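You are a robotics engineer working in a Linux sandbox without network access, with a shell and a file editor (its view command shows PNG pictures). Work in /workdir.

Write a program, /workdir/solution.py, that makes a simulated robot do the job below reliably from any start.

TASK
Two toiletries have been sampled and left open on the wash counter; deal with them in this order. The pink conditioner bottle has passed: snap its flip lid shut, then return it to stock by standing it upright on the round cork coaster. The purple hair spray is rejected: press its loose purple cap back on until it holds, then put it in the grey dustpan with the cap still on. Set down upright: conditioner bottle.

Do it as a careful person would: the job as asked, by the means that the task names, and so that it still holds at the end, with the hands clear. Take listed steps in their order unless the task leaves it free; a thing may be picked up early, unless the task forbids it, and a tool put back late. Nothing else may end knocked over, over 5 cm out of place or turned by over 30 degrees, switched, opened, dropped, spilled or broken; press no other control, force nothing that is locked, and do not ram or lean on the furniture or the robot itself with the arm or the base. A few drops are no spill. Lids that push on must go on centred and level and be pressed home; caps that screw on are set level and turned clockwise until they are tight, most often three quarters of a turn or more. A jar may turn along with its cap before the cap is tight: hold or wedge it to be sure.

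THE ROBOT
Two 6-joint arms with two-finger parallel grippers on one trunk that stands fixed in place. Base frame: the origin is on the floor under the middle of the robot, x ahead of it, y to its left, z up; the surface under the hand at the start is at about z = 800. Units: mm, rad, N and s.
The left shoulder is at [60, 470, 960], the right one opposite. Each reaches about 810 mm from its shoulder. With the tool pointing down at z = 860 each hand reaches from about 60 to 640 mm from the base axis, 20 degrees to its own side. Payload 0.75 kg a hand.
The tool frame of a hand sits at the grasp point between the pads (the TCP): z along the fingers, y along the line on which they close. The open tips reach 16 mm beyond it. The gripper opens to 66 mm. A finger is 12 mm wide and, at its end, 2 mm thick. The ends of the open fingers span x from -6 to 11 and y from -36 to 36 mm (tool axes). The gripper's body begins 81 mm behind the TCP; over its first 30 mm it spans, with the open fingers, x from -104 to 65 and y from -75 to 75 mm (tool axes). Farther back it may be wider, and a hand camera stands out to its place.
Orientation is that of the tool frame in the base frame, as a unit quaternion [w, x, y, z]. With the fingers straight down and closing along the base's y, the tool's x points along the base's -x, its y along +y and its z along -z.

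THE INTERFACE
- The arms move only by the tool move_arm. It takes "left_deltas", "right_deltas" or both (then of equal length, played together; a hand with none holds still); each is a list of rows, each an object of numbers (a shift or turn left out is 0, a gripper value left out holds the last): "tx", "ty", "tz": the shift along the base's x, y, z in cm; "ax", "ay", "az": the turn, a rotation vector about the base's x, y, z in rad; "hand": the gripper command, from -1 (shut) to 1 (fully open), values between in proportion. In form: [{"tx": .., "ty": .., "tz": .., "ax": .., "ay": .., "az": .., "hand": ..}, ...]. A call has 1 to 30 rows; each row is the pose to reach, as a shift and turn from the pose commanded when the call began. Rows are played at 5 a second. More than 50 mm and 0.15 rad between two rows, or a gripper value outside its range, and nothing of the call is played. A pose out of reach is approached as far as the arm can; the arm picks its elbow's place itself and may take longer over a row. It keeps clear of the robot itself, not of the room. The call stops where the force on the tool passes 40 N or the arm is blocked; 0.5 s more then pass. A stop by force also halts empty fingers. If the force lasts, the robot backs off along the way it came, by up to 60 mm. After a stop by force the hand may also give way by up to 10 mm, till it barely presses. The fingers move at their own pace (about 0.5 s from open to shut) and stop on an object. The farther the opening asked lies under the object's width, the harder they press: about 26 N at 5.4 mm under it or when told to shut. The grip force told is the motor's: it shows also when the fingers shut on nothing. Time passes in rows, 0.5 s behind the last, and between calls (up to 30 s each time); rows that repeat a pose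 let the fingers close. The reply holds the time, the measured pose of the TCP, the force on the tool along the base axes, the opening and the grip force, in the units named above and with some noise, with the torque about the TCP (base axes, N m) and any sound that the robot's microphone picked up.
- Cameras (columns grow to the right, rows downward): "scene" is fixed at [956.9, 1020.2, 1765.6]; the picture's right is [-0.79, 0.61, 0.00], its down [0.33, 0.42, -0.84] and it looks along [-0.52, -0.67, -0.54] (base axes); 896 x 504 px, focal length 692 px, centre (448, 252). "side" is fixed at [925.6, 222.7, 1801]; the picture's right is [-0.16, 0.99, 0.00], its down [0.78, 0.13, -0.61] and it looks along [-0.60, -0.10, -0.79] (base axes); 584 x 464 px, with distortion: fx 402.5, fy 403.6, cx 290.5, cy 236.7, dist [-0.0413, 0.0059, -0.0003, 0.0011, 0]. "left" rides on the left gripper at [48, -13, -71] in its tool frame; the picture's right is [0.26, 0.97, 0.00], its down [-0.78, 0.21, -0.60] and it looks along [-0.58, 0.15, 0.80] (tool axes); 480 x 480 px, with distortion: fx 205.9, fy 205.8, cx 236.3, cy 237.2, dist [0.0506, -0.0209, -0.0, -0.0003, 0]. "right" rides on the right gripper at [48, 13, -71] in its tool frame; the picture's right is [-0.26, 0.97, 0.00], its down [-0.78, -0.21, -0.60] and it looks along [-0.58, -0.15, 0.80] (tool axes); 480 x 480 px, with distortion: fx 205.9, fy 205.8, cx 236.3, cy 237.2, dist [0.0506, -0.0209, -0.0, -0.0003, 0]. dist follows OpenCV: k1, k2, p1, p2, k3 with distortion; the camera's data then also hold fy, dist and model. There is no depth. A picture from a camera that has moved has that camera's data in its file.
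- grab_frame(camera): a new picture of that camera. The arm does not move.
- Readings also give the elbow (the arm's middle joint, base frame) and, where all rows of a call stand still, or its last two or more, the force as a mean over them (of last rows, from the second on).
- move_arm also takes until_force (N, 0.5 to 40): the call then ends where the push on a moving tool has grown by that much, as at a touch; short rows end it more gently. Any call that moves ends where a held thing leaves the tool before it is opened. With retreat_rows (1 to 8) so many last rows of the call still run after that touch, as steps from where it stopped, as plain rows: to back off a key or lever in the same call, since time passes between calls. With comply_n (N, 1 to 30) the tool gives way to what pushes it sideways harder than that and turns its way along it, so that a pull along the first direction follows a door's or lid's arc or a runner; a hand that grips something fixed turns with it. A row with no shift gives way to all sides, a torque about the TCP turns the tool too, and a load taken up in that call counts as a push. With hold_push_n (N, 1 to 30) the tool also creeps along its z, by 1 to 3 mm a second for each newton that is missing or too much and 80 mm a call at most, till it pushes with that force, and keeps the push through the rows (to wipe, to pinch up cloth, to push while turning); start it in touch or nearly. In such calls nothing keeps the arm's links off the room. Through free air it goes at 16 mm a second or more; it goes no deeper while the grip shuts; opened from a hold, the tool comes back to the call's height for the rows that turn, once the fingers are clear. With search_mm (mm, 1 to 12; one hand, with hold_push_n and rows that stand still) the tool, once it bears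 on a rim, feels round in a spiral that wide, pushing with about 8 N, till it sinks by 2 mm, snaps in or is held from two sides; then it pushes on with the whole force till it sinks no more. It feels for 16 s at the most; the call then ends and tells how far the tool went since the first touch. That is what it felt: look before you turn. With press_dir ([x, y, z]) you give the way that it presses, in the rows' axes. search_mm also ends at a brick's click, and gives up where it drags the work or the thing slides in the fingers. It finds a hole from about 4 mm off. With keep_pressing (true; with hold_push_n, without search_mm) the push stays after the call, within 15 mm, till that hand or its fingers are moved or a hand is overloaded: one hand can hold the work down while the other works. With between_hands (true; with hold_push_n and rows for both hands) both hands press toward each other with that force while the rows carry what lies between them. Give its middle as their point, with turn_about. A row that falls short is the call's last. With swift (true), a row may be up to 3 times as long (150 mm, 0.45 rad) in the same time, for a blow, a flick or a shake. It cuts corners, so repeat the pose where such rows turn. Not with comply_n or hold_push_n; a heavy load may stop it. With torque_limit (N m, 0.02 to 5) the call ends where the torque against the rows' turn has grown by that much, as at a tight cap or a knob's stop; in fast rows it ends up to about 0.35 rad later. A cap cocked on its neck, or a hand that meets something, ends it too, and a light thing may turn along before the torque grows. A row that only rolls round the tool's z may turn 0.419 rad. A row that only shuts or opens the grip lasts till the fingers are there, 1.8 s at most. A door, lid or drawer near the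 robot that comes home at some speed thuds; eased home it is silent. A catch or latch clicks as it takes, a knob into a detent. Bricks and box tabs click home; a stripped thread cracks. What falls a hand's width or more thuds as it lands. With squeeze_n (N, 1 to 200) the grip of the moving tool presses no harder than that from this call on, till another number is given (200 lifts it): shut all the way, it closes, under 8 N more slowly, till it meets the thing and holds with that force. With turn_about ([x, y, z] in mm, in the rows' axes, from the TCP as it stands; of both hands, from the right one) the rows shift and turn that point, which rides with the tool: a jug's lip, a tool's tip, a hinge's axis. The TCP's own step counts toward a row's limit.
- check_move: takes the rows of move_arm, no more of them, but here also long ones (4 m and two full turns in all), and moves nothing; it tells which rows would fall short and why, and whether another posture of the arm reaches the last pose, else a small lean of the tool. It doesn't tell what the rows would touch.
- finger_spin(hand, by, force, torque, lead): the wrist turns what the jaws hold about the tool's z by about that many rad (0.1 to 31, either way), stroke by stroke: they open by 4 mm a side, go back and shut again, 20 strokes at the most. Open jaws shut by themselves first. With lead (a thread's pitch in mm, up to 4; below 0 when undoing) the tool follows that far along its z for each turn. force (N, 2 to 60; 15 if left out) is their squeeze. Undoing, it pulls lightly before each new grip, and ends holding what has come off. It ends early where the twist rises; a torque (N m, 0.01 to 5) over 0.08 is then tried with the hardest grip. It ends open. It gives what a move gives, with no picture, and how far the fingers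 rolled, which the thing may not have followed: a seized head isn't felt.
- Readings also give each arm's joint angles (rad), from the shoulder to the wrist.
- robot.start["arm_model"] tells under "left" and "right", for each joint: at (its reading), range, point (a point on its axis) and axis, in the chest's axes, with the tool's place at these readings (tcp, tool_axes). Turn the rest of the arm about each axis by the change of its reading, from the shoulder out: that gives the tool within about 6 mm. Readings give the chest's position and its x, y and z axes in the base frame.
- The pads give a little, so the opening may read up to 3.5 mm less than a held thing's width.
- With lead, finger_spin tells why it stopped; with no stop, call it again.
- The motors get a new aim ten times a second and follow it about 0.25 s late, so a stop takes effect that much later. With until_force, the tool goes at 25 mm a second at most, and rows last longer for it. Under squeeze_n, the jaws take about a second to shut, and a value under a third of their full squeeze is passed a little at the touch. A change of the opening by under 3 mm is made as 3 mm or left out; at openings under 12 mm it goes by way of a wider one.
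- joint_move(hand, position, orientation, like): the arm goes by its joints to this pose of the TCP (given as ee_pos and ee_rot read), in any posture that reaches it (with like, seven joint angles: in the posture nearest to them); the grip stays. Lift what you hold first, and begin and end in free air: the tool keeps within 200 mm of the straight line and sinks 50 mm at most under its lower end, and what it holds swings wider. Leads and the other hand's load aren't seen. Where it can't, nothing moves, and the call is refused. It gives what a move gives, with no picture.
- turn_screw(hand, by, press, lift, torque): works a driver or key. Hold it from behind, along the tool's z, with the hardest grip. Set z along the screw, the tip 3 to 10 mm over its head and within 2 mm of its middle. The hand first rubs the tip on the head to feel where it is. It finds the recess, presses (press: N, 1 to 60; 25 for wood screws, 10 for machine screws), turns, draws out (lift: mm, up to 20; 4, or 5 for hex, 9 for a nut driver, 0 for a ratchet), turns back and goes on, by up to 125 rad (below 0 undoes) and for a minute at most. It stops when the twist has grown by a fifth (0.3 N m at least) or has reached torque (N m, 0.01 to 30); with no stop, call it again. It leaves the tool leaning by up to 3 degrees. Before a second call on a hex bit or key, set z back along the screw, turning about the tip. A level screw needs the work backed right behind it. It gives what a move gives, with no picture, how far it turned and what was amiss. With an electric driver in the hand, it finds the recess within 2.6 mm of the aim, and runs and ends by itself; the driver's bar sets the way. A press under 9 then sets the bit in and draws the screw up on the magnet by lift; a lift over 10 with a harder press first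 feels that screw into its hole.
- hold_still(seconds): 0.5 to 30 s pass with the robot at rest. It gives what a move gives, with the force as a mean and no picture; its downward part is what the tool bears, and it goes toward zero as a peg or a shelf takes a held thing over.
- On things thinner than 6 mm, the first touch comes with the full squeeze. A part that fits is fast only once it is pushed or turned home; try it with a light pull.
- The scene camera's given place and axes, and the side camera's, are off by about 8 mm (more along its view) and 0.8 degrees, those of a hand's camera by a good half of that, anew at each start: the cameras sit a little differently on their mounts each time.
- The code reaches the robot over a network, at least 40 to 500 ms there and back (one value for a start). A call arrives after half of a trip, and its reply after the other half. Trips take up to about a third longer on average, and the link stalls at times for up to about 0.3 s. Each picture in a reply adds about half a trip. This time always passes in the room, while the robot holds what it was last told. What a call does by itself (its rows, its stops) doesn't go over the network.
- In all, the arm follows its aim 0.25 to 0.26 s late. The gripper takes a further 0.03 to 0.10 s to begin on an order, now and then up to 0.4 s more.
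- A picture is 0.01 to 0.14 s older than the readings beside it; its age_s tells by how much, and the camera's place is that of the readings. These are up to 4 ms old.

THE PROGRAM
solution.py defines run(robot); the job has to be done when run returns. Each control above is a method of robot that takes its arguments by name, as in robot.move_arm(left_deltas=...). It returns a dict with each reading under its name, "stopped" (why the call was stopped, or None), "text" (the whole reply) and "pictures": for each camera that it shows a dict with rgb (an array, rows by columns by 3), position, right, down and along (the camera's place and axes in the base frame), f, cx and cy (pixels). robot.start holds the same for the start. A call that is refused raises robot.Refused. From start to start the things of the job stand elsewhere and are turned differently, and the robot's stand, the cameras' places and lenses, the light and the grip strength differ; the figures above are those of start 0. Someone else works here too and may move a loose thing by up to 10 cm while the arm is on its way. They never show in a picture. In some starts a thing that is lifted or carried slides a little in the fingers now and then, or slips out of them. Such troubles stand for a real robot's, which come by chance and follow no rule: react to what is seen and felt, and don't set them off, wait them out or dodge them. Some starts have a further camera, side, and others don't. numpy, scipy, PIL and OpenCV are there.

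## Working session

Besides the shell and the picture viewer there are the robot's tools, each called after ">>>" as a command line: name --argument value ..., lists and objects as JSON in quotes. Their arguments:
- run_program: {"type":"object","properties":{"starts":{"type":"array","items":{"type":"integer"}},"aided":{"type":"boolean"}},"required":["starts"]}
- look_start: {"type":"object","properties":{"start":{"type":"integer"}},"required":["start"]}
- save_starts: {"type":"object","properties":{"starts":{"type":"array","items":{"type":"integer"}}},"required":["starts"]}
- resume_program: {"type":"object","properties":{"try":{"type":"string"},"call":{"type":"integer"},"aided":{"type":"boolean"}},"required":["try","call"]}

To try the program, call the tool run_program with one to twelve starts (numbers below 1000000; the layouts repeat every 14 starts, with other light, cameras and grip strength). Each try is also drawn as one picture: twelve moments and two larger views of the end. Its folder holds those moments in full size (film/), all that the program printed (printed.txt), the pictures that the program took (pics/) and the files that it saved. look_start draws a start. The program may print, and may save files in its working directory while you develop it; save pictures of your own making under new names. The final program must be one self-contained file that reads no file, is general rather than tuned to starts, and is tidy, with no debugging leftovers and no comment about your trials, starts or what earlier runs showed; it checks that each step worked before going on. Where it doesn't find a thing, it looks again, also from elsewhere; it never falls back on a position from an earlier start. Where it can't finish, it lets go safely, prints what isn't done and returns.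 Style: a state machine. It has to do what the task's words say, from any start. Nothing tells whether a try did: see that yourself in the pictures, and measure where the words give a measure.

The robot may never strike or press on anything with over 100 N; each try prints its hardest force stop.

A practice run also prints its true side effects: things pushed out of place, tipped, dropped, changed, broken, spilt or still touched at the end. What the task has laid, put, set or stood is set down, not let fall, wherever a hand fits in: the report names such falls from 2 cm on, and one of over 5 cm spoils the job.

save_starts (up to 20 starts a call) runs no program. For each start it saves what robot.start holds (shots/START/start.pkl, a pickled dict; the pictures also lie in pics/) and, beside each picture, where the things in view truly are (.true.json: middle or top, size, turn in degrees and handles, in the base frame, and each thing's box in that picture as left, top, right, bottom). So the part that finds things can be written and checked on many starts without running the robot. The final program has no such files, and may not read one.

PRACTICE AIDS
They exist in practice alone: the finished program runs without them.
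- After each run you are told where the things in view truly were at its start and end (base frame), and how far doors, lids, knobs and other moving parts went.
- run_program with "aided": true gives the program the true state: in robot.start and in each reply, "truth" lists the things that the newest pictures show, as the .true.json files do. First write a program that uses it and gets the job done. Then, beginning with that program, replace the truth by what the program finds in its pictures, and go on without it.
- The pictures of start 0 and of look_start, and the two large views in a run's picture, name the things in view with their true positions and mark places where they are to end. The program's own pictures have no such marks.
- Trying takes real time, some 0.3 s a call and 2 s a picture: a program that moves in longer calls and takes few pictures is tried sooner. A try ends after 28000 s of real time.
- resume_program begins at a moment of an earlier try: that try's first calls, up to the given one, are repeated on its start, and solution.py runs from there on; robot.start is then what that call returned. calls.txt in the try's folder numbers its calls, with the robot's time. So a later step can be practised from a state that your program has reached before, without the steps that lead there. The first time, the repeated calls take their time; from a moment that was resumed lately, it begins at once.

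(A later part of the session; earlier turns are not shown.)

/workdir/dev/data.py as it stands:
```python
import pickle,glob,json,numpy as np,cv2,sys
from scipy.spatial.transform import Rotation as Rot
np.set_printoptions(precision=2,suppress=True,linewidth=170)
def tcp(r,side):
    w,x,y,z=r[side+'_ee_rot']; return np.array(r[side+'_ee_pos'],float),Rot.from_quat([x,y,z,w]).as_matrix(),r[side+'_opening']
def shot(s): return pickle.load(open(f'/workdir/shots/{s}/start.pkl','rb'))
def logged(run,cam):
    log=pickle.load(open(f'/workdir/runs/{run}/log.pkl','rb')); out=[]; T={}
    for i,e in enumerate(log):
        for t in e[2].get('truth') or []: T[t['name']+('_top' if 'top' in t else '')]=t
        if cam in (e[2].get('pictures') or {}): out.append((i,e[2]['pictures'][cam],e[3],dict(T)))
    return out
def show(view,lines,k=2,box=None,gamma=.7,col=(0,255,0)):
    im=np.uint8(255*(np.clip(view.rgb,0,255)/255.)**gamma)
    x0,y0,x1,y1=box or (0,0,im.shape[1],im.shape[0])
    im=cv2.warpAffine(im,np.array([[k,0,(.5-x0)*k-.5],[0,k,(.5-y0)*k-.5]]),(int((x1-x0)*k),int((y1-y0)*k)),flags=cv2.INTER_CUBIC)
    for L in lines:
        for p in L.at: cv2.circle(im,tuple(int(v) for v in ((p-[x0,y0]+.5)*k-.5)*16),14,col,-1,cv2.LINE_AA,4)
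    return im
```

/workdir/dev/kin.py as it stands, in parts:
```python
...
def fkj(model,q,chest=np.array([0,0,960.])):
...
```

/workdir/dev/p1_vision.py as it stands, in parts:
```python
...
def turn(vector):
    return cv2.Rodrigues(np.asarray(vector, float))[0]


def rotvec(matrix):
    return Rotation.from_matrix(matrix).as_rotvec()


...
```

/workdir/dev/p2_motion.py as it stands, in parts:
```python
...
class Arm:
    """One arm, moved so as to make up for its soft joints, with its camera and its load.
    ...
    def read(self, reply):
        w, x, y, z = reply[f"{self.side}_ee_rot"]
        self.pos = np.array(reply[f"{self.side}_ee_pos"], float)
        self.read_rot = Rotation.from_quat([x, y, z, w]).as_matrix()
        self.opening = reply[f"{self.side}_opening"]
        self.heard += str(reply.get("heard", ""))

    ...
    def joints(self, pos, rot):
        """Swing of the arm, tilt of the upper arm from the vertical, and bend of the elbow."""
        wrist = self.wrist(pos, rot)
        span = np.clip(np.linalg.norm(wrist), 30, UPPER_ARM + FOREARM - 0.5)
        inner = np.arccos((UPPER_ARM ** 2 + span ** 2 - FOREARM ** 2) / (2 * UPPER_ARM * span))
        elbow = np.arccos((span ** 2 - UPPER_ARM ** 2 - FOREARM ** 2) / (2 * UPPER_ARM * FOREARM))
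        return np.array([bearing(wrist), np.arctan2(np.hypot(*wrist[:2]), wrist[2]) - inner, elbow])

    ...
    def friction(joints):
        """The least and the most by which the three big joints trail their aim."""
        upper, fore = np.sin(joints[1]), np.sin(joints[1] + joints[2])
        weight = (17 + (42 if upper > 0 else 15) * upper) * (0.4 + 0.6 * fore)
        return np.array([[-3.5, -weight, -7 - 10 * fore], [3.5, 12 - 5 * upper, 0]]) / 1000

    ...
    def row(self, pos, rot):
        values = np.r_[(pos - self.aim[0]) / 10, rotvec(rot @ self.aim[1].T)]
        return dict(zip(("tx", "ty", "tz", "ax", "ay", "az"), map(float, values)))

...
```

```bash
cd /workdir && head -48 runs/012_start0/printed.txt | cut -c1-230
```

```text
inspect_bottle
     3 l move [ 121.2 -467.8  -33.2] to [ 405.7  151.2 1099. ] yaw -42 pitch 15 err [-0.7 -2.9 -1. ] [0.2 0.1 0.2] F [-12.0, 11.8, -8.3] op 66.0 t 5.0
     mount left [ 1.3 -1.1 -2.4] 0.84
     4 see conditioner bottle [532.4  59.1 799.4] yaw -2 lid 114.1 lean [-1.3  2.6] fit 0.78 col 0.88 true [530.  70. 897.] err [  2.4 -10.9  -0.1] tilt 0 yaw 0 lid 120.0
tip_lid
     5 grip (32,) {} 32.1
     6 l move [168.8  28.6 -83.7] to [ 574.8  179.  1015.5] yaw -92 pitch 89 err [ 1.2  1.3 -6.8] [0.6 0.5 0.4] F [-19.5, 3.1, 1.3] op 32.1 t 11.0
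     7 LOST conditioner bottle [533.   61.5 804.9] yaw -1 lid 115.9 lean [-1.  4.] fit 0.18 col 0.47 true [530.  70. 897.] err [ 3.  -8.5  5.4] tilt 0 yaw 0 lid 120.0
setback: lost sight of the conditioner bottle
     8 grip (40.1,) {} 39.9
     9 l move [ 2.1 70.   5.5] to [ 577.7  249.2 1021.4] yaw -92 pitch 91 err [-0.   0.   5.5] [-0.8 -0.5  0.2] F [22.0, -2.2, -5.5] op 39.9 t 14.6
inspect_bottle
    10 grip (66.0,) {} 66.0
    11 l move [-173.2  -82.1   76.9] to [ 404.1  167.8 1098.5] yaw -44 pitch 15 err [-0.1 -2.8 -1.5] [-0.6  0.4 -0.4] F [-11.9, 10.8, -9.0] op 66.0 t 20.1
    12 see conditioner bottle [531.5  58.9 799.7] yaw -2 lid 118.7 lean [-1.9  2.6] fit 0.77 col 0.87 true [530.  70. 897.] err [  1.5 -11.1   0.2] tilt 0 yaw 0 lid 120.0
tip_lid
    13 grip (32,) {} 32.1
    14 l move [169.   13.9 -82.6] to [ 573.6  181.3 1016.4] yaw -91 pitch 89 err [-0.2  3.5 -4.7] [1.1 0.9 0.3] F [-19.3, 2.8, 1.7] op 32.1 t 26.1
    15 see conditioner bottle [520.6  51.6 788.4] yaw -1 lid 121.4 lean [-3.   3.1] fit 0.59 col 0.97 true [530.  70. 897.] err [ -9.4 -18.4 -11.1] tilt 0 yaw 0 lid 120.0
    16 l move [-12.1 -11.3  -1.2] to [ 561.5  170.  1015.2] yaw -92 pitch 90 err [-2.1 -0.6  6.2] [-0.4 -0.9 -0.3] F [22.0, -3.3, -4.7] op 32.1 t 27.8
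    17 see conditioner bottle [519.9  59.7 786.9] yaw -1 lid 120.4 lean [-3.   2.5] fit 0.80 col 1.00 true [530.  70. 897.] err [-10.1 -10.3 -12.6] tilt 0 yaw 0 lid 120.0
    18 l move [ -1.2 -57.1 -12.2] to [ 560.3  112.9 1003. ] yaw -91 pitch 90 err [-0.4 -1.1 -4.8] [ 0.4  0.2 -0.1] F [-19.2, 7.4, 2.7] op 32.1 t 29.8
    19 see conditioner bottle [519.7  58.1 787.1] yaw -2 lid 120.9 lean [-3.5  2.9] fit 0.79 col 1.00 true [530.  70. 897.] err [-10.3 -11.9 -12.4] tilt 0 yaw 0 lid 120.0
    20 l move [ 2.6 -1.   4. ] to [ 562.9  111.9 1007. ] yaw -91 pitch 90 err [ 1.5  0.1 -0.9] [-0.1  0.2  0.5] F [-19.8, 5.1, 2.3] op 32.1 t 30.9
    21 see conditioner bottle [520.   58.6 788.1] yaw -2 lid 121.0 lean [-3.5  3.1] fit 0.79 col 0.99 true [530.  70. 897.] err [-10.  -11.4 -11.4] tilt 0 yaw 0 lid 120.0
    22 l move [ -3.7 -45.6   0.1] to [ 559.2   66.3 1007.1] yaw -92 pitch 90 err [-1.1 -0.9 -1.7] [ 0.1  0.2 -0.2] F [-20.3, 8.8, 2.1] op 32.1 t 32.6
    23 see conditioner bottle [520.4  59.8 787.6] yaw 0 lid 121.2 lean [-2.3  3.8] fit 0.78 col 1.00 true [530.  70. 897.] err [ -9.6 -10.2 -11.9] tilt 0 yaw 0 lid 120.0
    24 l move [1.8 5.2 6.9] to [ 561.    71.5 1014. ] yaw -90 pitch 90 err [0.5 1.6 5.7] [-0.1 -0.6 -0.3] F [22.6, -9.0, -4.4] op 32.1 t 33.8
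    25 see conditioner bottle [520.   59.9 787.9] yaw 0 lid 121.2 lean [-2.5  3.7] fit 0.80 col 1.00 true [530.  70. 897.] err [-10.  -10.1 -11.6] tilt 0 yaw 0 lid 120.0
    26 l move [ 0.5 -0.5 -2.5] to [ 561.5   71.  1011.5] yaw -89 pitch 90 err [1.4 0.9 3. ] [-0.4 -0.2  0.3] F [21.6, -8.3, -5.4] op 32.1 t 34.9
    27 see conditioner bottle [519.6  60.  787.4] yaw 0 lid 121.5 lean [-2.1  3.7] fit 0.78 col 1.00 true [530.  70. 897.] err [-10.4 -10.  -12.1] tilt 0 yaw 0 lid 120.0
    28 grip (0,) {'squeeze': 3} 9.6
    29 l move [-38.4   0.5  -0.5] to [ 522.7   71.3 1010.7] yaw -90 pitch 90 err [0.6 1.3 2.2] [-0.5 -0.1 -0.3] F [18.3, -7.1, -5.6] op 9.6 t 41.8
    30 grip (17.6,) {} 17.4
    31 l move [ 3.2 57.  -1.9] to [ 525.4  128.1 1008.7] yaw -90 pitch 90 err [ 3.1  2.  -1.5] [0.1 0.4 0.6] F [18.0, -6.7, -6.2] op 17.4 t 45.6
    32 see conditioner bottle [517.8  60.4 787.6] yaw 1 lid 46.4 lean [-3.7  2.8] fit 0.80 col 0.90 true [530.  70. 897.] err [-12.2  -9.6 -11.9] tilt 0 yaw 2 lid 45.5
snap_lid
    34 grip (0,) {} 0.0
    35 l move [ 26.9 -54.5  69.3] to [ 552.    73.9 1078.2] yaw -88 pitch 61 err [-4.2  0.9 22.3] [-0.6 -2.  -0.1] F [9.2, -4.3, 6.8] op 0.0 t 51.3
    36 LOST conditioner bottle [515.4  59.4 781.8] yaw -12 lid 51.3 lean [-4.1  2.2] fit 0.17 col 0.00 true [530.  70. 897.] err [-14.6 -10.6 -17.7] tilt 0 yaw 2 lid 45.5
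setback: lost sight of the conditioner bottle
inspect_bottle
    37 grip (66.0,) {} 66.0
    38 l move [-158.    94.1    9.7] to [ 393.6  167.9 1085.5] yaw -45 pitch 15 err [  2.5  -5.8 -14.5] [-0.9  0.5  0.3] F [2.8, -1.9, -7.1] op 66.0 t 56.9
    39 see conditioner bottle [532.1  57.4 801.1] yaw 0 lid 47.5 lean [-2.2  2.5] fit 0.77 col 0.88 true [530.  70. 897.] err [  2.1 -12.6   1.6] tilt 0 yaw 2 lid 45.5
snap_lid
    41 grip (0,) {} 0.0
    42 l move [177.5 -91.9 -28.4] to [ 570.3   76.9 1059.8] yaw -79 pitch 59 err [ 0.6  7.6 -9.3] [1.  0.4 0.7] F [-21.8, 9.2, -5.3] op 0.0 t 62.3
```

View /workdir/runs/012_start0/seen0.jpg

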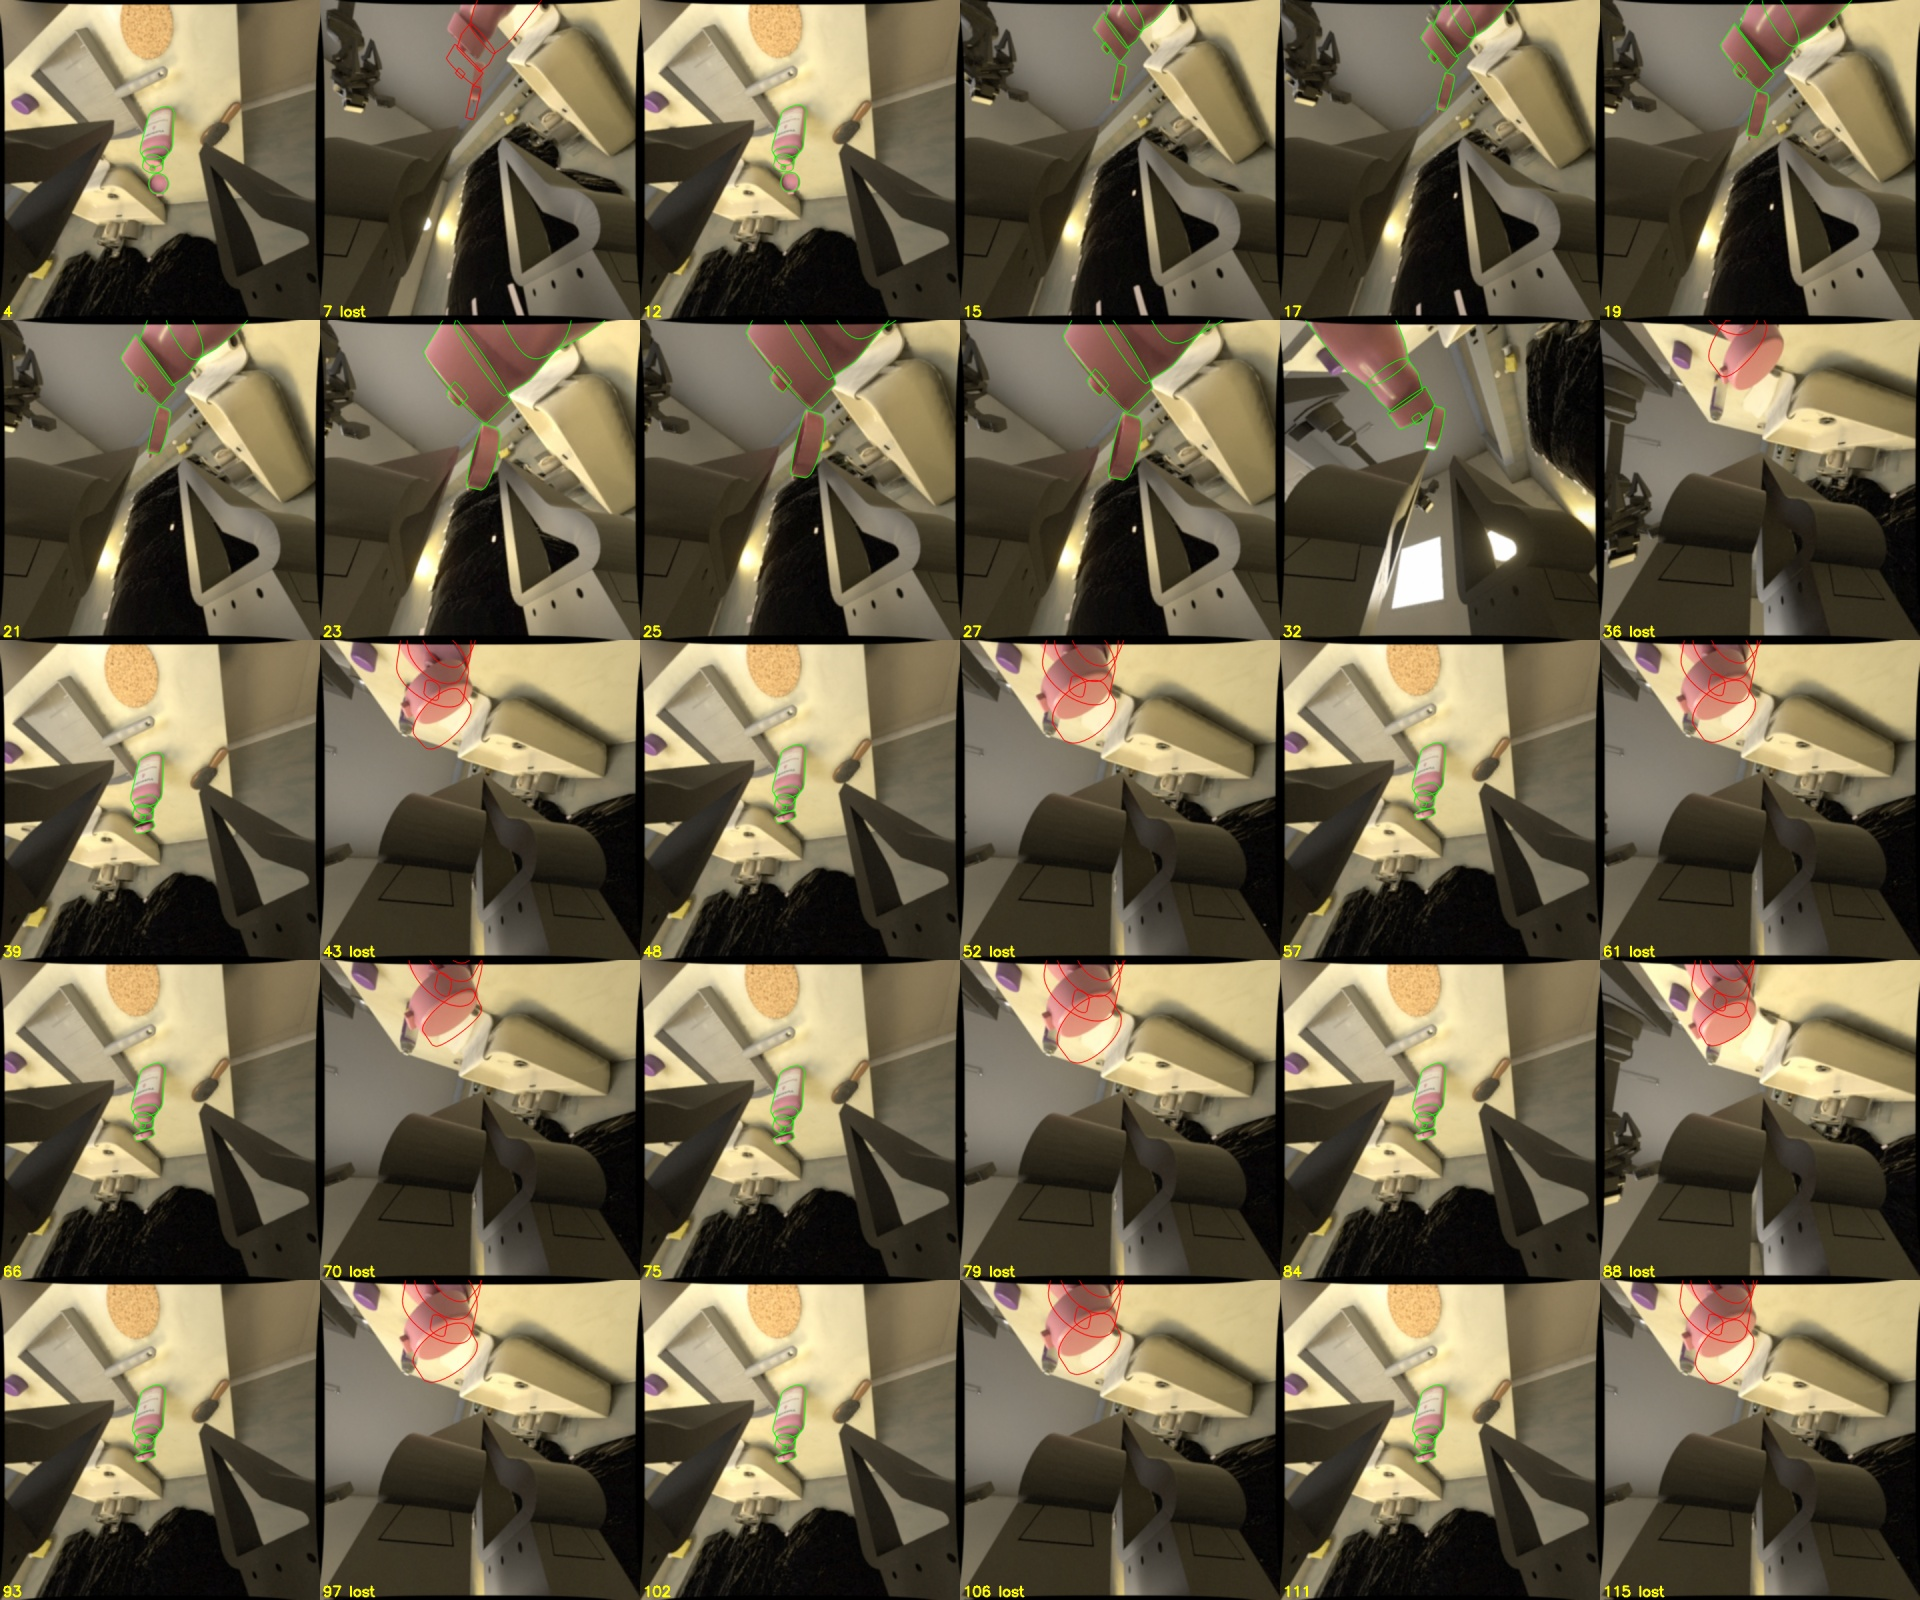

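```bash
cd /workdir && cat > dev/fr.py <<'E'
import sys,glob,pickle; sys.path.insert(0,'dev')
import numpy as np
from scipy.spatial.transform import Rotation as Rot
from data import tcp
exec(open('dev/p1_vision.py').read()+open('dev/p2_motion.py').read())
np.set_printoptions(precision=1,suppress=True,linewidth=190)
class R0: pass
def table(run,verbose=False):
    log=pickle.load(open(f'runs/{run}/log.pkl','rb')); r0=R0(); r0.start=log[0][2]; out=[]
    for side in('left','right'):
        A=Arm(r0,side); aim=(A.pos,A.read_rot); prev=A.joints(*aim); qa_prev=prev
        for i,(name,k,r,_) in enumerate(log):
            if name!='move_arm' or side+'_deltas' not in k: continue
            rows=k[side+'_deltas']
            def ap(row): return aim[0]+10*np.array([row.get(a,0) for a in('tx','ty','tz')]),turn([row.get(a,0) for a in('ax','ay','az')])@aim[1]
            aims=[ap(x) for x in rows]; Q=np.array([qa_prev]+[A.joints(*a) for a in aims]); aim=aims[-1]
            p,R,_=tcp(r,side); q=A.joints(p,R); lag=Q[-1]-q
            # last monotone run of the aim
            run_=np.zeros(3)
            for st in np.diff(Q,axis=0): run_=np.where(st*run_<0,st,run_+st)
            out.append(dict(i=i,side=side,q=q,dq=q-prev,lag=lag,run=run_,p=p,R=R,F=np.array(r[side+'_force']),band=A.friction(q),ja=np.array(r[side+'_joint angles']),rot=rotvec(aim[1]@R.T),sh=A.shoulder,op=r[side+'_opening'],n=len(rows)))
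            if verbose and any('tx' in x for x in rows): print(i,side[0],'q',np.degrees(q),'dq',1e3*(q-prev),'run',1e3*run_,'lag',1e3*lag,'band',(1e3*A.friction(q)).T.ravel(),'F',r[side+'_force'],'wr',np.degrees(r[side+'_joint angles'][4:]))
            prev=q; qa_prev=Q[-1]
    return out
if __name__=='__main__': table(sys.argv[1],True)
E
python3 dev/fr.py 012_start0 | head -32
```

```text
3 l q [-42.8  23.9  56. ] dq [-1330.2   473.3  -425.8] run [-1326.   577.  -548.] lag [ 4.2  5.7 -5.2] band [ -3.5   3.5 -33.7  10.  -16.8   0. ] F [-12.0, 11.8, -8.3] wr [-0.1 85.3  0.5]
6 l q [-9.9 54.9 57.3] dq [573.7 540.2  25.4] run [ 572.3  634.4 -324. ] lag [  3.8  10.3 -31.3] band [ -3.5   3.5 -49.1   7.9 -16.3   0. ] F [-19.5, 3.1, 1.3] wr [ 91.4  81.5 -90. ]
9 l q [-2.3 53.9 59. ] dq [132.7 -25.1  37.7] run [133.8 -66.2  45.3] lag [  3.9 -38.  -15.5] band [ -3.5   3.5 -48.5   8.  -16.2   0. ] F [22.0, -2.2, -5.5] wr [ 89.7  89.1 -91.3]
11 l q [-42.2  20.2  61.5] dq [-697.8 -587.9   44.3] run [-699.8   98.2 -315.4] lag [  0.7   8.5 -16.7] band [ -3.5   3.5 -31.3  10.3 -16.9   0. ] F [-11.9, 10.8, -9.0] wr [-2.  82.2  0.4]
14 l q [-9.8 53.9 58.2] dq [568.1 581.7 -45.2] run [ 568.7  652.2 -319.6] lag [  3.3  11.4 -32.6] band [ -3.5   3.5 -48.7   8.  -16.3   0. ] F [-19.3, 2.8, 1.7] wr [ 90.4  80.8 -84.9]
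16 l q [-11.2  52.5  61.4] dq [-24.9 -25.1  56.9] run [-28.5 -73.1  74.5] lag [ -0.2 -36.6 -14.9] band [ -3.5   3.5 -47.7   8.  -16.1   0. ] F [22.0, -3.3, -4.7] wr [ 91.5  80.1 -86.4]
18 l q [-17.3  55.6  57.6] dq [-107.5   53.7  -66.8] run [-105.5   99.3  -82.5] lag [  1.8   9.  -30.7] band [ -3.5   3.5 -49.1   7.9 -16.2   0. ] F [-19.2, 7.4, 2.7] wr [ 93.3  73.7 -85. ]
20 l q [-17.4  55.9  56.1] dq [ -0.1   5.3 -25.6] run [ -0.2   6.9 -29.6] lag [  1.6  10.6 -34.7] band [ -3.5   3.5 -49.5   7.9 -16.3   0. ] F [-19.8, 5.1, 2.3] wr [ 92.9  73.8 -83.8]
22 l q [-22.   59.1  49.8] dq [ -80.2   56.4 -110.8] run [ -78.9   54.7 -112.3] lag [  3.    8.8 -35. ] band [ -3.5   3.5 -51.3   7.7 -16.5   0. ] F [-20.3, 8.8, 2.1] wr [ 93.   70.1 -80.6]
24 l q [-21.6  57.3  52.9] dq [  5.7 -31.8  54.7] run [  8.5 -84.8  82.1] lag [  5.8 -44.2  -7.6] band [ -3.5   3.5 -50.4   7.8 -16.4   0. ] F [22.6, -9.0, -4.4] wr [ 95.6  68.9 -83.9]
26 l q [-21.7  57.2  53.6] dq [-2.  -1.  11.8] run [-7.1  0.5 14.8] lag [  0.6 -42.8  -6.5] band [ -3.5   3.5 -50.3   7.8 -16.3   0. ] F [21.6, -8.3, -5.4] wr [ 96.2  68.4 -84.3]
29 l q [-23.2  50.8  66.4] dq [ -25.3 -110.8  219.8] run [ -29.  -116.1  233.3] lag [ -1.  -46.6   3.9] band [ -3.5   3.5 -46.3   8.1 -15.9   0. ] F [18.3, -7.1, -5.6] wr [  99.5   68.6 -165.5]
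31 l q [-17.   47.6  72.8] dq [109.1 -53.9 107.7] run [112.  -55.6 109.9] lag [  2.8 -46.3   2.4] band [ -3.5   3.5 -44.1   8.3 -15.6   0. ] F [18.0, -6.7, -6.2] wr [  97.6   74.  -167.8]
35 l q [-25.5  49.6  35. ] dq [-147.8   35.5 -661.8] run [-150.9  -21.6  140.2] lag [ -0.3 -11.5   1.1] band [ -3.5   3.5 -48.8   8.2 -17.    0. ] F [9.2, -4.3, 6.8] wr [ 51.5  68.9 -73.9]
38 l q [-44.   19.2  65.1] dq [-323.3 -530.5  520.7] run [-316.9 -553.1  -15.6] lag [  6.5 -34.8  -7.9] band [ -3.5   3.5 -30.7  10.4 -17.    0. ] F [2.8, -1.9, -7.1] wr [-4.2 81.   2.1]
42 l q [-25.8  47.5  42.3] dq [ 318.7  496.3 -392.7] run [ 312.2  548.3 -447.2] lag [  0.8  19.8 -56.8] band [ -3.5   3.5 -48.    8.3 -17.    0. ] F [-21.8, 9.2, -5.3] wr [ 50.5  58.6 -69.6]
45 l q [-20.1  39.1  48.5] dq [  99.7 -151.7  117.9] run [ 101.1 -199.8  147.6] lag [  1.7 -32.9 -17.9] band [ -3.5   3.5 -43.4   8.8 -17.    0. ] F [23.4, -9.1, 3.7] wr [ 52.   64.1 -72. ]
47 l q [-42.9  21.3  60.1] dq [-399.4 -307.9  197.9] run [-398.2   42.   -49. ] lag [  2.5   1.6 -15.8] band [ -3.5   3.5 -32.   10.2 -16.9   0. ] F [-8.0, 6.8, -7.2] wr [-3.1 83.   0.5]
51 l q [-26.   49.8  37.9] dq [ 300.2  498.  -382. ] run [ 296.4  507.3 -421.9] lag [  3.1  10.2 -34.9] band [ -3.5   3.5 -49.1   8.2 -17.    0. ] F [-22.0, 10.0, -5.8] wr [ 49.8  61.1 -68.4]
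54 l q [-20.3  41.1  45.4] dq [  98.  -156.1  137.7] run [  99.2 -199.5  150.3] lag [  3.6 -37.2 -15.3] band [ -3.5   3.5 -44.6   8.7 -17.    0. ] F [7.7, -3.1, -2.5] wr [ 52.7  66.  -72.2]
56 l q [-42.7  20.9  59.5] dq [-391.  -352.2  251.4] run [-393.8    0.8  -40.7] lag [  0.1 -32.1  -8.1] band [ -3.5   3.5 -31.7  10.2 -16.9   0. ] F [1.1, 0.1, -7.5] wr [-3.  83.6  0.3]
60 l q [-25.8  49.4  38.8] dq [ 299.5  497.4 -358.4] run [ 296.1  538.  -402.1] lag [  1.4   8.3 -29.6] band [ -3.5   3.5 -48.9   8.2 -17.    0. ] F [-21.1, 8.7, -5.6] wr [ 50.5  60.6 -69.6]
63 l q [-20.2  41.2  45.5] dq [  97.8 -151.5  132.1] run [ 100.4 -192.6  139. ] lag [  3.3 -42.   -6.9] band [ -3.5   3.5 -44.6   8.7 -17.    0. ] F [23.6, -10.1, 5.2] wr [ 53.   66.1 -72.7]
65 l q [-42.7  20.2  60.9] dq [-393.  -361.8  261.2] run [-398.6    0.5  -43.1] lag [ -1.8 -32.6 -16.1] band [ -3.5   3.5 -31.3  10.3 -16.9   0. ] F [2.3, -0.8, -7.4] wr [-3.2 82.7  0.7]
69 l q [-26.2  47.4  41.6] dq [ 292.5  476.4 -328.2] run [ 294.   520.3 -373.6] lag [  3.9  13.2 -34.8] band [ -3.5   3.5 -47.9   8.3 -17.    0. ] F [-22.0, 9.6, -5.8] wr [ 50.3  58.6 -69.4]
72 l q [-20.5  39.   48.7] dq [  99.2 -152.   128.3] run [  98.7 -198.6  151.3] lag [  2.7 -39.   -6.9] band [ -3.5   3.5 -43.4   8.9 -17.    0. ] F [22.5, -8.9, 3.9] wr [ 52.8  64.1 -72.7]
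74 l q [-42.9  20.5  61.4] dq [-392.2 -321.   218.3] run [-392.2   41.2  -46.8] lag [  2.6   3.1 -21. ] band [ -3.5   3.5 -31.5  10.2 -16.9   0. ] F [-9.8, 10.0, -9.0] wr [-3.5 82.5  0.9]
78 l q [-25.9  48.8  39.4] dq [ 300.3  493.3 -376.3] run [ 296.2  504.5 -420.4] lag [  2.2  13.5 -42.2] band [ -3.5   3.5 -48.6   8.2 -17.    0. ] F [-23.4, 9.9, -5.3] wr [ 50.5  60.2 -69.2]
81 l q [-20.3  40.4  46.2] dq [  98.6 -150.9  129. ] run [  99.1 -200.5  147.8] lag [  3.1 -39.8 -13.2] band [ -3.5   3.5 -44.2   8.8 -17.    0. ] F [24.1, -10.2, 4.2] wr [ 52.7  65.1 -72.2]
83 l q [-42.9  20.5  60.1] dq [-394.  -345.4  242.4] run [-395.     0.9  -41.5] lag [  2.  -32.5 -12.2] band [ -3.5   3.5 -31.5  10.2 -16.9   0. ] F [3.3, -1.8, -6.3] wr [-3.2 83.4  0.5]
87 l q [-24.4  56.9  24.6] dq [ 325.5  637.4 -616.1] run [ 322.5  679.9 -661.8] lag [  2.   12.2 -41.7] band [ -3.5   3.5 -51.9   7.8 -16.9   0. ] F [-25.4, 10.8, -6.9] wr [ 51.2  72.9 -69.6]
90 l q [-18.4  50.3  29. ] dq [ 104.4 -122.4   87.1] run [ 104.6 -171.7  107.5] lag [  1.7 -43.6 -10.9] band [ -3.5   3.5 -48.8   8.2 -16.8   0. ] F [31.0, -11.1, 7.2] wr [ 53.8  78.1 -72.5]
```

```bash
cd /workdir && cat > dev/fr2.py <<'E'
import sys; sys.path.insert(0,'dev')
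from fr import *
from kin import fkj
for run in sys.argv[1:]:
    log=pickle.load(open(f'runs/{run}/log.pkl','rb'))
    for d in table(run):
        if d['n']==4 and not np.abs(d['run']).max()>1e-4: continue
        r=log[d['i']][2]; side=d['side']; m=log[0][2]['arm_model'][side]
        p,R,J=fkj(m,r[side+'_joint angles']); W=np.r_[np.array(r[side+'_force'])/1000,r[side+'_moment']]
        tau=J.T@W
        print(d['i'],'q',np.degrees(d['q']),'run',1e3*d['run'],'lag',1e3*d['lag'],'tau',np.round(tau[[0,1,3,4,5,6]],2).tolist(),'rot',np.degrees(d['rot']))
E
python3 dev/fr2.py 012_start0 | head -24; python3 dev/fr2.py 006_start0 008_start0 | head -34
```

```text
3 q [-42.8  23.9  56. ] run [-1326.   577.  -548.] lag [ 4.2  5.7 -5.2] tau [-0.23, 1.4, 5.08, 0.0, 3.51, -0.0] rot [-0.3  0.1 -0.4]
6 q [-9.9 54.9 57.3] run [ 572.3  634.4 -324. ] lag [  3.8  10.3 -31.3] tau [3.86, -1.81, 1.99, -1.37, 3.41, -0.01] rot [-0.6 -1.3 -0.7]
9 q [-2.3 53.9 59. ] run [133.8 -66.2  45.3] lag [  3.9 -38.  -15.5] tau [-4.08, 4.26, -1.07, 0.81, -4.84, 0.01] rot [ 0.2 -2.9 -0.8]
11 q [-42.2  20.2  61.5] run [-699.8   98.2 -315.4] lag [  0.7   8.5 -16.7] tau [-0.1, 1.68, 5.34, 0.11, 3.37, 0.02] rot [ 0.2  0.3 -0.2]
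14 q [-9.8 53.9 58.2] run [ 568.7  652.2 -319.6] lag [  3.3  11.4 -32.6] tau [3.92, -2.03, 1.9, -1.26, 3.41, -0.01] rot [-0.5 -1.4 -0.6]
16 q [-11.2  52.5  61.4] run [-28.5 -73.1  74.5] lag [ -0.2 -36.6 -14.9] tau [-4.56, 3.84, -1.44, 0.76, -4.07, 0.01] rot [-0.6 -2.7 -0.4]
18 q [-17.3  55.6  57.6] run [-105.5   99.3  -82.5] lag [  1.8   9.  -30.7] tau [3.49, -2.51, 1.72, -1.21, 4.03, -0.07] rot [-0.6 -0.8 -0.4]
20 q [-17.4  55.9  56.1] run [ -0.2   6.9 -29.6] lag [  1.6  10.6 -34.7] tau [4.14, -2.36, 1.73, -0.94, 3.48, -0.03] rot [-0.4 -0.8 -0.9]
22 q [-22.   59.1  49.8] run [ -78.9   54.7 -112.3] lag [  3.    8.8 -35. ] tau [4.19, -2.37, 1.65, -1.13, 4.35, -0.08] rot [-0.5 -1.  -0.7]
24 q [-21.6  57.3  52.9] run [  8.5 -84.8  82.1] lag [  5.8 -44.2  -7.6] tau [-4.19, 4.02, -1.12, 0.69, -4.21, -0.0] rot [-1.3 -2.6  0. ]
26 q [-21.7  57.2  53.6] run [-7.1  0.5 14.8] lag [  0.6 -42.8  -6.5] tau [-4.2, 4.41, -0.81, 0.6, -4.09, -0.05] rot [-0.9 -2.6 -0.4]
29 q [-23.2  50.8  66.4] run [ -29.  -116.1  233.3] lag [ -1.  -46.6   3.9] tau [-3.9, 4.27, -0.85, 0.54, -3.7, -0.05] rot [-0.5 -2.4  0.2]
31 q [-17.   47.6  72.8] run [112.  -55.6 109.9] lag [  2.8 -46.3   2.4] tau [-3.43, 4.41, -0.95, 0.93, -4.07, 0.08] rot [-0.3 -2.9  0.1]
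35 q [-25.5  49.6  35. ] run [-150.9  -21.6  140.2] lag [ -0.3 -11.5   1.1] tau [-1.3, -2.72, -3.15, 0.67, -1.92, -0.02] rot [-0.3 -0.7 -0.5]
38 q [-44.   19.2  65.1] run [-316.9 -553.1  -15.6] lag [  6.5 -34.8  -7.9] tau [-0.13, 3.3, 1.62, 0.1, -0.6, -0.03] rot [-1.5 -1.2 -0.1]
42 q [-25.8  47.5  42.3] run [ 312.2  548.3 -447.2] lag [  0.8  19.8 -56.8] tau [3.64, 0.81, 4.49, -0.68, 4.2, -0.06] rot [-0.2 -0.4 -0.6]
45 q [-20.1  39.1  48.5] run [ 101.1 -199.8  147.6] lag [  1.7 -32.9 -17.9] tau [-3.52, 1.26, -3.98, 0.31, -4.95, -0.04] rot [-0.7 -2.1 -0.6]
47 q [-42.9  21.3  60.1] run [-398.2   42.   -49. ] lag [  2.5   1.6 -15.8] tau [0.16, 1.55, 3.74, 0.28, 2.08, 0.0] rot [-0.1  0.2  0.2]
51 q [-26.   49.8  37.9] run [ 296.4  507.3 -421.9] lag [  3.1  10.2 -34.9] tau [3.43, 1.13, 4.53, -0.7, 4.36, -0.03] rot [-0.5 -0.5 -0.6]
54 q [-20.3  41.1  45.4] run [  99.2 -199.5  150.3] lag [  3.6 -37.2 -15.3] tau [-1.36, 2.43, 0.02, -0.43, -1.7, -0.01] rot [-0.4 -2.3 -0.4]
56 q [-42.7  20.9  59.5] run [-393.8    0.8  -40.7] lag [  0.1 -32.1  -8.1] tau [-0.32, 3.29, 2.26, 0.04, -0.0, -0.0] rot [-1.3 -1.3  0. ]
60 q [-25.8  49.4  38.8] run [ 296.1  538.  -402.1] lag [  1.4   8.3 -29.6] tau [3.69, 1.08, 4.3, -0.68, 4.12, -0.09] rot [-0.5 -0.5 -0.6]
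63 q [-20.2  41.2  45.5] run [ 100.4 -192.6  139. ] lag [  3.3 -42.   -6.9] tau [-3.12, 0.5, -4.35, 0.58, -4.99, -0.02] rot [-0.6 -2.2 -0.3]
65 q [-42.7  20.2  60.9] run [-398.6    0.5  -43.1] lag [ -1.8 -32.6 -16.1] tau [-0.34, 3.43, 2.01, -0.02, -0.29, -0.04] rot [-1.4 -1.4 -0.2]
1 q [-18.2   9.8  82.6] run [-900.4  336.2 -129.6] lag [ 1.4  9.8 -9.3] tau [1.07, -0.0, 3.74, -0.67, 2.77, -0.05] rot [-0.4 -0.6 -0.6]
2 q [-15.5  34.9  76.4] run [  50.7  438.3 -150.9] lag [  4.9  10.2 -26.6] tau [2.76, -0.72, 3.09, -1.12, 2.41, -0.08] rot [-0.3 -0.6 -0.4]
4 q [-15.7  55.1  58.6] run [ -19.6  354.8 -321.1] lag [  1.1  12.  -35.6] tau [3.28, -1.96, 1.75, -1.33, 3.06, -0.09] rot [-0.7 -0.7 -0.9]
5 q [-15.4  55.3  58. ] run [  6.9   1.3 -12.9] lag [  4.    9.  -35.2] tau [3.57, -1.95, 1.64, -1.22, 2.98, 0.02] rot [-0.5 -0.8 -0.7]
7 q [-18.7  57.2  54.2] run [-60.4  32.4 -63.7] lag [  0.1   9.1 -33.5] tau [3.43, -2.2, 1.64, -1.3, 3.99, -0.08] rot [-0.4 -0.9 -0.6]
9 q [-21.   58.8  51.2] run [-39.7  29.3 -59. ] lag [  1.4  10.9 -39.8] tau [3.97, -2.47, 1.65, -1.27, 4.39, -0.09] rot [-0.4 -0.9 -0.5]
13 q [-21.2  57.1  53. ] run [ -1.4 -86.9  55.2] lag [  2.8 -46.6 -16.2] tau [-4.54, 5.62, -0.29, 0.41, -4.98, -0.03] rot [-1.  -3.4 -0.6]
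15 q [-21.4  55.7  55.1] run [ -5.3 -25.8  47.9] lag [  1.  -48.2  -5.2] tau [-4.68, 4.91, -0.71, 0.57, -4.83, 0.0] rot [-0.9 -3.  -0.5]
17 q [-21.6  54.3  57.8] run [ -5.2 -24.5  57.6] lag [  0.7 -48.4   3.2] tau [-4.37, 4.02, -1.13, 0.72, -4.49, -0.01] rot [-0.9 -2.7 -0.2]
19 q [-21.9  53.2  60.7] run [ -5.5 -19.4  53.6] lag [ -0.  -48.9   3.8] tau [-4.68, 4.24, -0.98, 0.73, -4.39, -0.02] rot [-0.7 -2.5 -0.1]
21 q [-22.1  52.6  62.4] run [ -4.1 -11.2  30.1] lag [ -1.2 -49.8   3.1] tau [-4.1, 4.44, -1.0, 0.72, -4.24, -0.06] rot [-0.6 -2.7  0.1]
25 q [-17.7  50.3  66.9] run [ 79.6 -39.2  74.8] lag [  2.5 -47.8  -0.3] tau [-3.55, 4.22, -0.98, 1.03, -4.2, 0.09] rot [-0.4 -2.8  0.1]
1 q [ 15.5 -22.3 121.9] run [-577.8 -638.4 1220. ] lag [ 8.2 -4.2 10.3] tau [0.21, -0.6, -4.04, -0.01, -1.95, -0.05] rot [ 0.  -0.9 -0.8]
3 q [ 14.8 -11.4 125.9] run [ -6.6 222.5  59.5] lag [15.  28.3 -2.6] tau [0.23, -2.34, -3.27, -0.02, -1.02, -0.07] rot [-0.4  0.4 -0.5]
5 q [ 33.7 -32.5 137.7] run [ 344.4 -384.2  207.1] lag [30.2 12.1 -1.2] tau [-0.21, -0.52, -3.57, -0.04, -2.09, 0.01] rot [-0.6 -0.2 -0.1]
7 q [ 34.6 -12.1 151.1] run [  6.7 386.1 226.1] lag [ 17.9  43.3 -10.1] tau [0.09, -1.93, -2.87, 0.02, -1.03, 0.02] rot [-1.   0.5 -0.8]
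9 q [ 33.7   4.3 147.5] run [-15.8 277.7 -79.5] lag [ 17.7  33.6 -25.3] tau [-0.19, -0.41, 2.78, -0.02, 0.97, -0.06] rot [-0.4 -0.4 -0.6]
11 q [ 34.5  17.9 142.3] run [  8.7 231.5 -95.5] lag [ 12.6  26.6 -29.7] tau [0.07, -0.76, 2.47, -0.04, 0.65, -0.04] rot [-0.2 -0.5 -0.1]
15 q [ 34.1   2.4 139.5] run [  -6.3 -298.8  -40.8] lag [ 13.3  -0.6 -21.3] tau [0.4, 3.68, 3.97, 0.03, 1.58, 0.06] rot [ 0.3 -1.4 -0.5]
17 q [ 33.9 -15.5 127.2] run [   0.8 -312.  -217.1] lag [ 17.4  -0.5 -23.1] tau [0.36, 3.08, 3.43, 0.0, 0.89, -0.07] rot [ 0.2 -1.1 -0.6]
18 q [ 15.   -4.6 118.9] run [-332.   214.9 -147. ] lag [ 15.3  24.9 -24.5] tau [0.21, 0.69, 4.08, 0.1, 2.16, 0.05] rot [-0.5 -0.5 -1. ]
20 q [ 16.5  -4.1 119.8] run [30.6  4.8 41. ] lag [20.8 19.6  0.2] tau [0.09, -2.2, -2.71, 0.02, -0.77, 0.02] rot [-0.7  0.1 -0.5]
22 q [ 16.8  -4.4 120.5] run [ -0.8 -30.1   7. ] lag [14.6 -5.  -6. ] tau [-0.54, 0.32, -3.86, -0.08, -1.85, 0.04] rot [-0.2 -0.9 -0.5]
24 q [ 16.5  -3.1 121.2] run [-6.5 45.1 17.7] lag [12.8 18.6 -1.5] tau [0.59, -2.12, -2.16, 0.04, -0.69, -0.03] rot [-0.7  0.2 -0.3]
26 q [ 16.4  -2.4 122.5] run [-0.2 16.6 23.3] lag [15.8 23.  -1.8] tau [0.87, -1.83, -2.61, 0.07, -0.8, -0.03] rot [-0.7  0.1 -0.8]
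28 q [ 16.7  -1.5 123.5] run [ 9.1 19.1 14. ] lag [18.5 25.2 -5.7] tau [0.32, -2.51, -3.03, 0.02, -0.91, 0.01] rot [-0.7  0.3 -0.7]
30 q [ 16.8  -0.8 124.3] run [ 0.3 15.8 10.1] lag [18.1 26.6 -9.7] tau [-0.36, -2.4, -2.83, -0.0, -0.83, 0.06] rot [-0.5  0.3 -0.3]
32 q [ 16.5   0.3 124.5] run [-9.2 14.7  7.6] lag [13.  22.1 -4.8] tau [-0.59, -2.54, -3.08, 0.01, -0.87, 0.09] rot [-0.5  0.4 -0.2]
34 q [ 16.8   0.5 125. ] run [11.4 10.8 14.2] lag [19.8 29.6 -1.6] tau [0.02, -4.08, -4.85, -0.1, -1.54, -0.06] rot [-0.6  1.2 -0.2]
36 q [ 16.7   0.8 125.6] run [ 0.2 21.2 14.8] lag [20.8 43.9 -0. ] tau [-1.13, -6.22, -4.28, -0.36, -1.53, -0.23] rot [-0.7  3.  -0.9]
38 q [ 16.8   0.8 125.4] run [0. 0. 0.] lag [20.5 43.7  4.9] tau [-1.45, -4.76, -2.92, -0.26, -1.19, -0.12] rot [-0.5  2.5 -0.8]
40 q [ 16.8   0.8 125.5] run [0. 0. 0.] lag [20.  43.9  3.2] tau [0.16, -6.68, -5.74, -0.37, -1.89, -0.31] rot [-0.5  2.7 -0.8]
42 q [ 16.8   0.8 125.5] run [0. 0. 0.] lag [19.1 43.3  2.2] tau [-0.6, -6.04, -4.77, -0.24, -1.56, -0.15] rot [-0.5  2.8 -0.8]
44 q [ 16.9   1.1 125.8] run [0. 0. 0.] lag [18.7 37.5 -1.9] tau [0.28, -9.44, -8.48, -0.21, -2.85, -0.15] rot [-0.9  3.6 -0.7]
```

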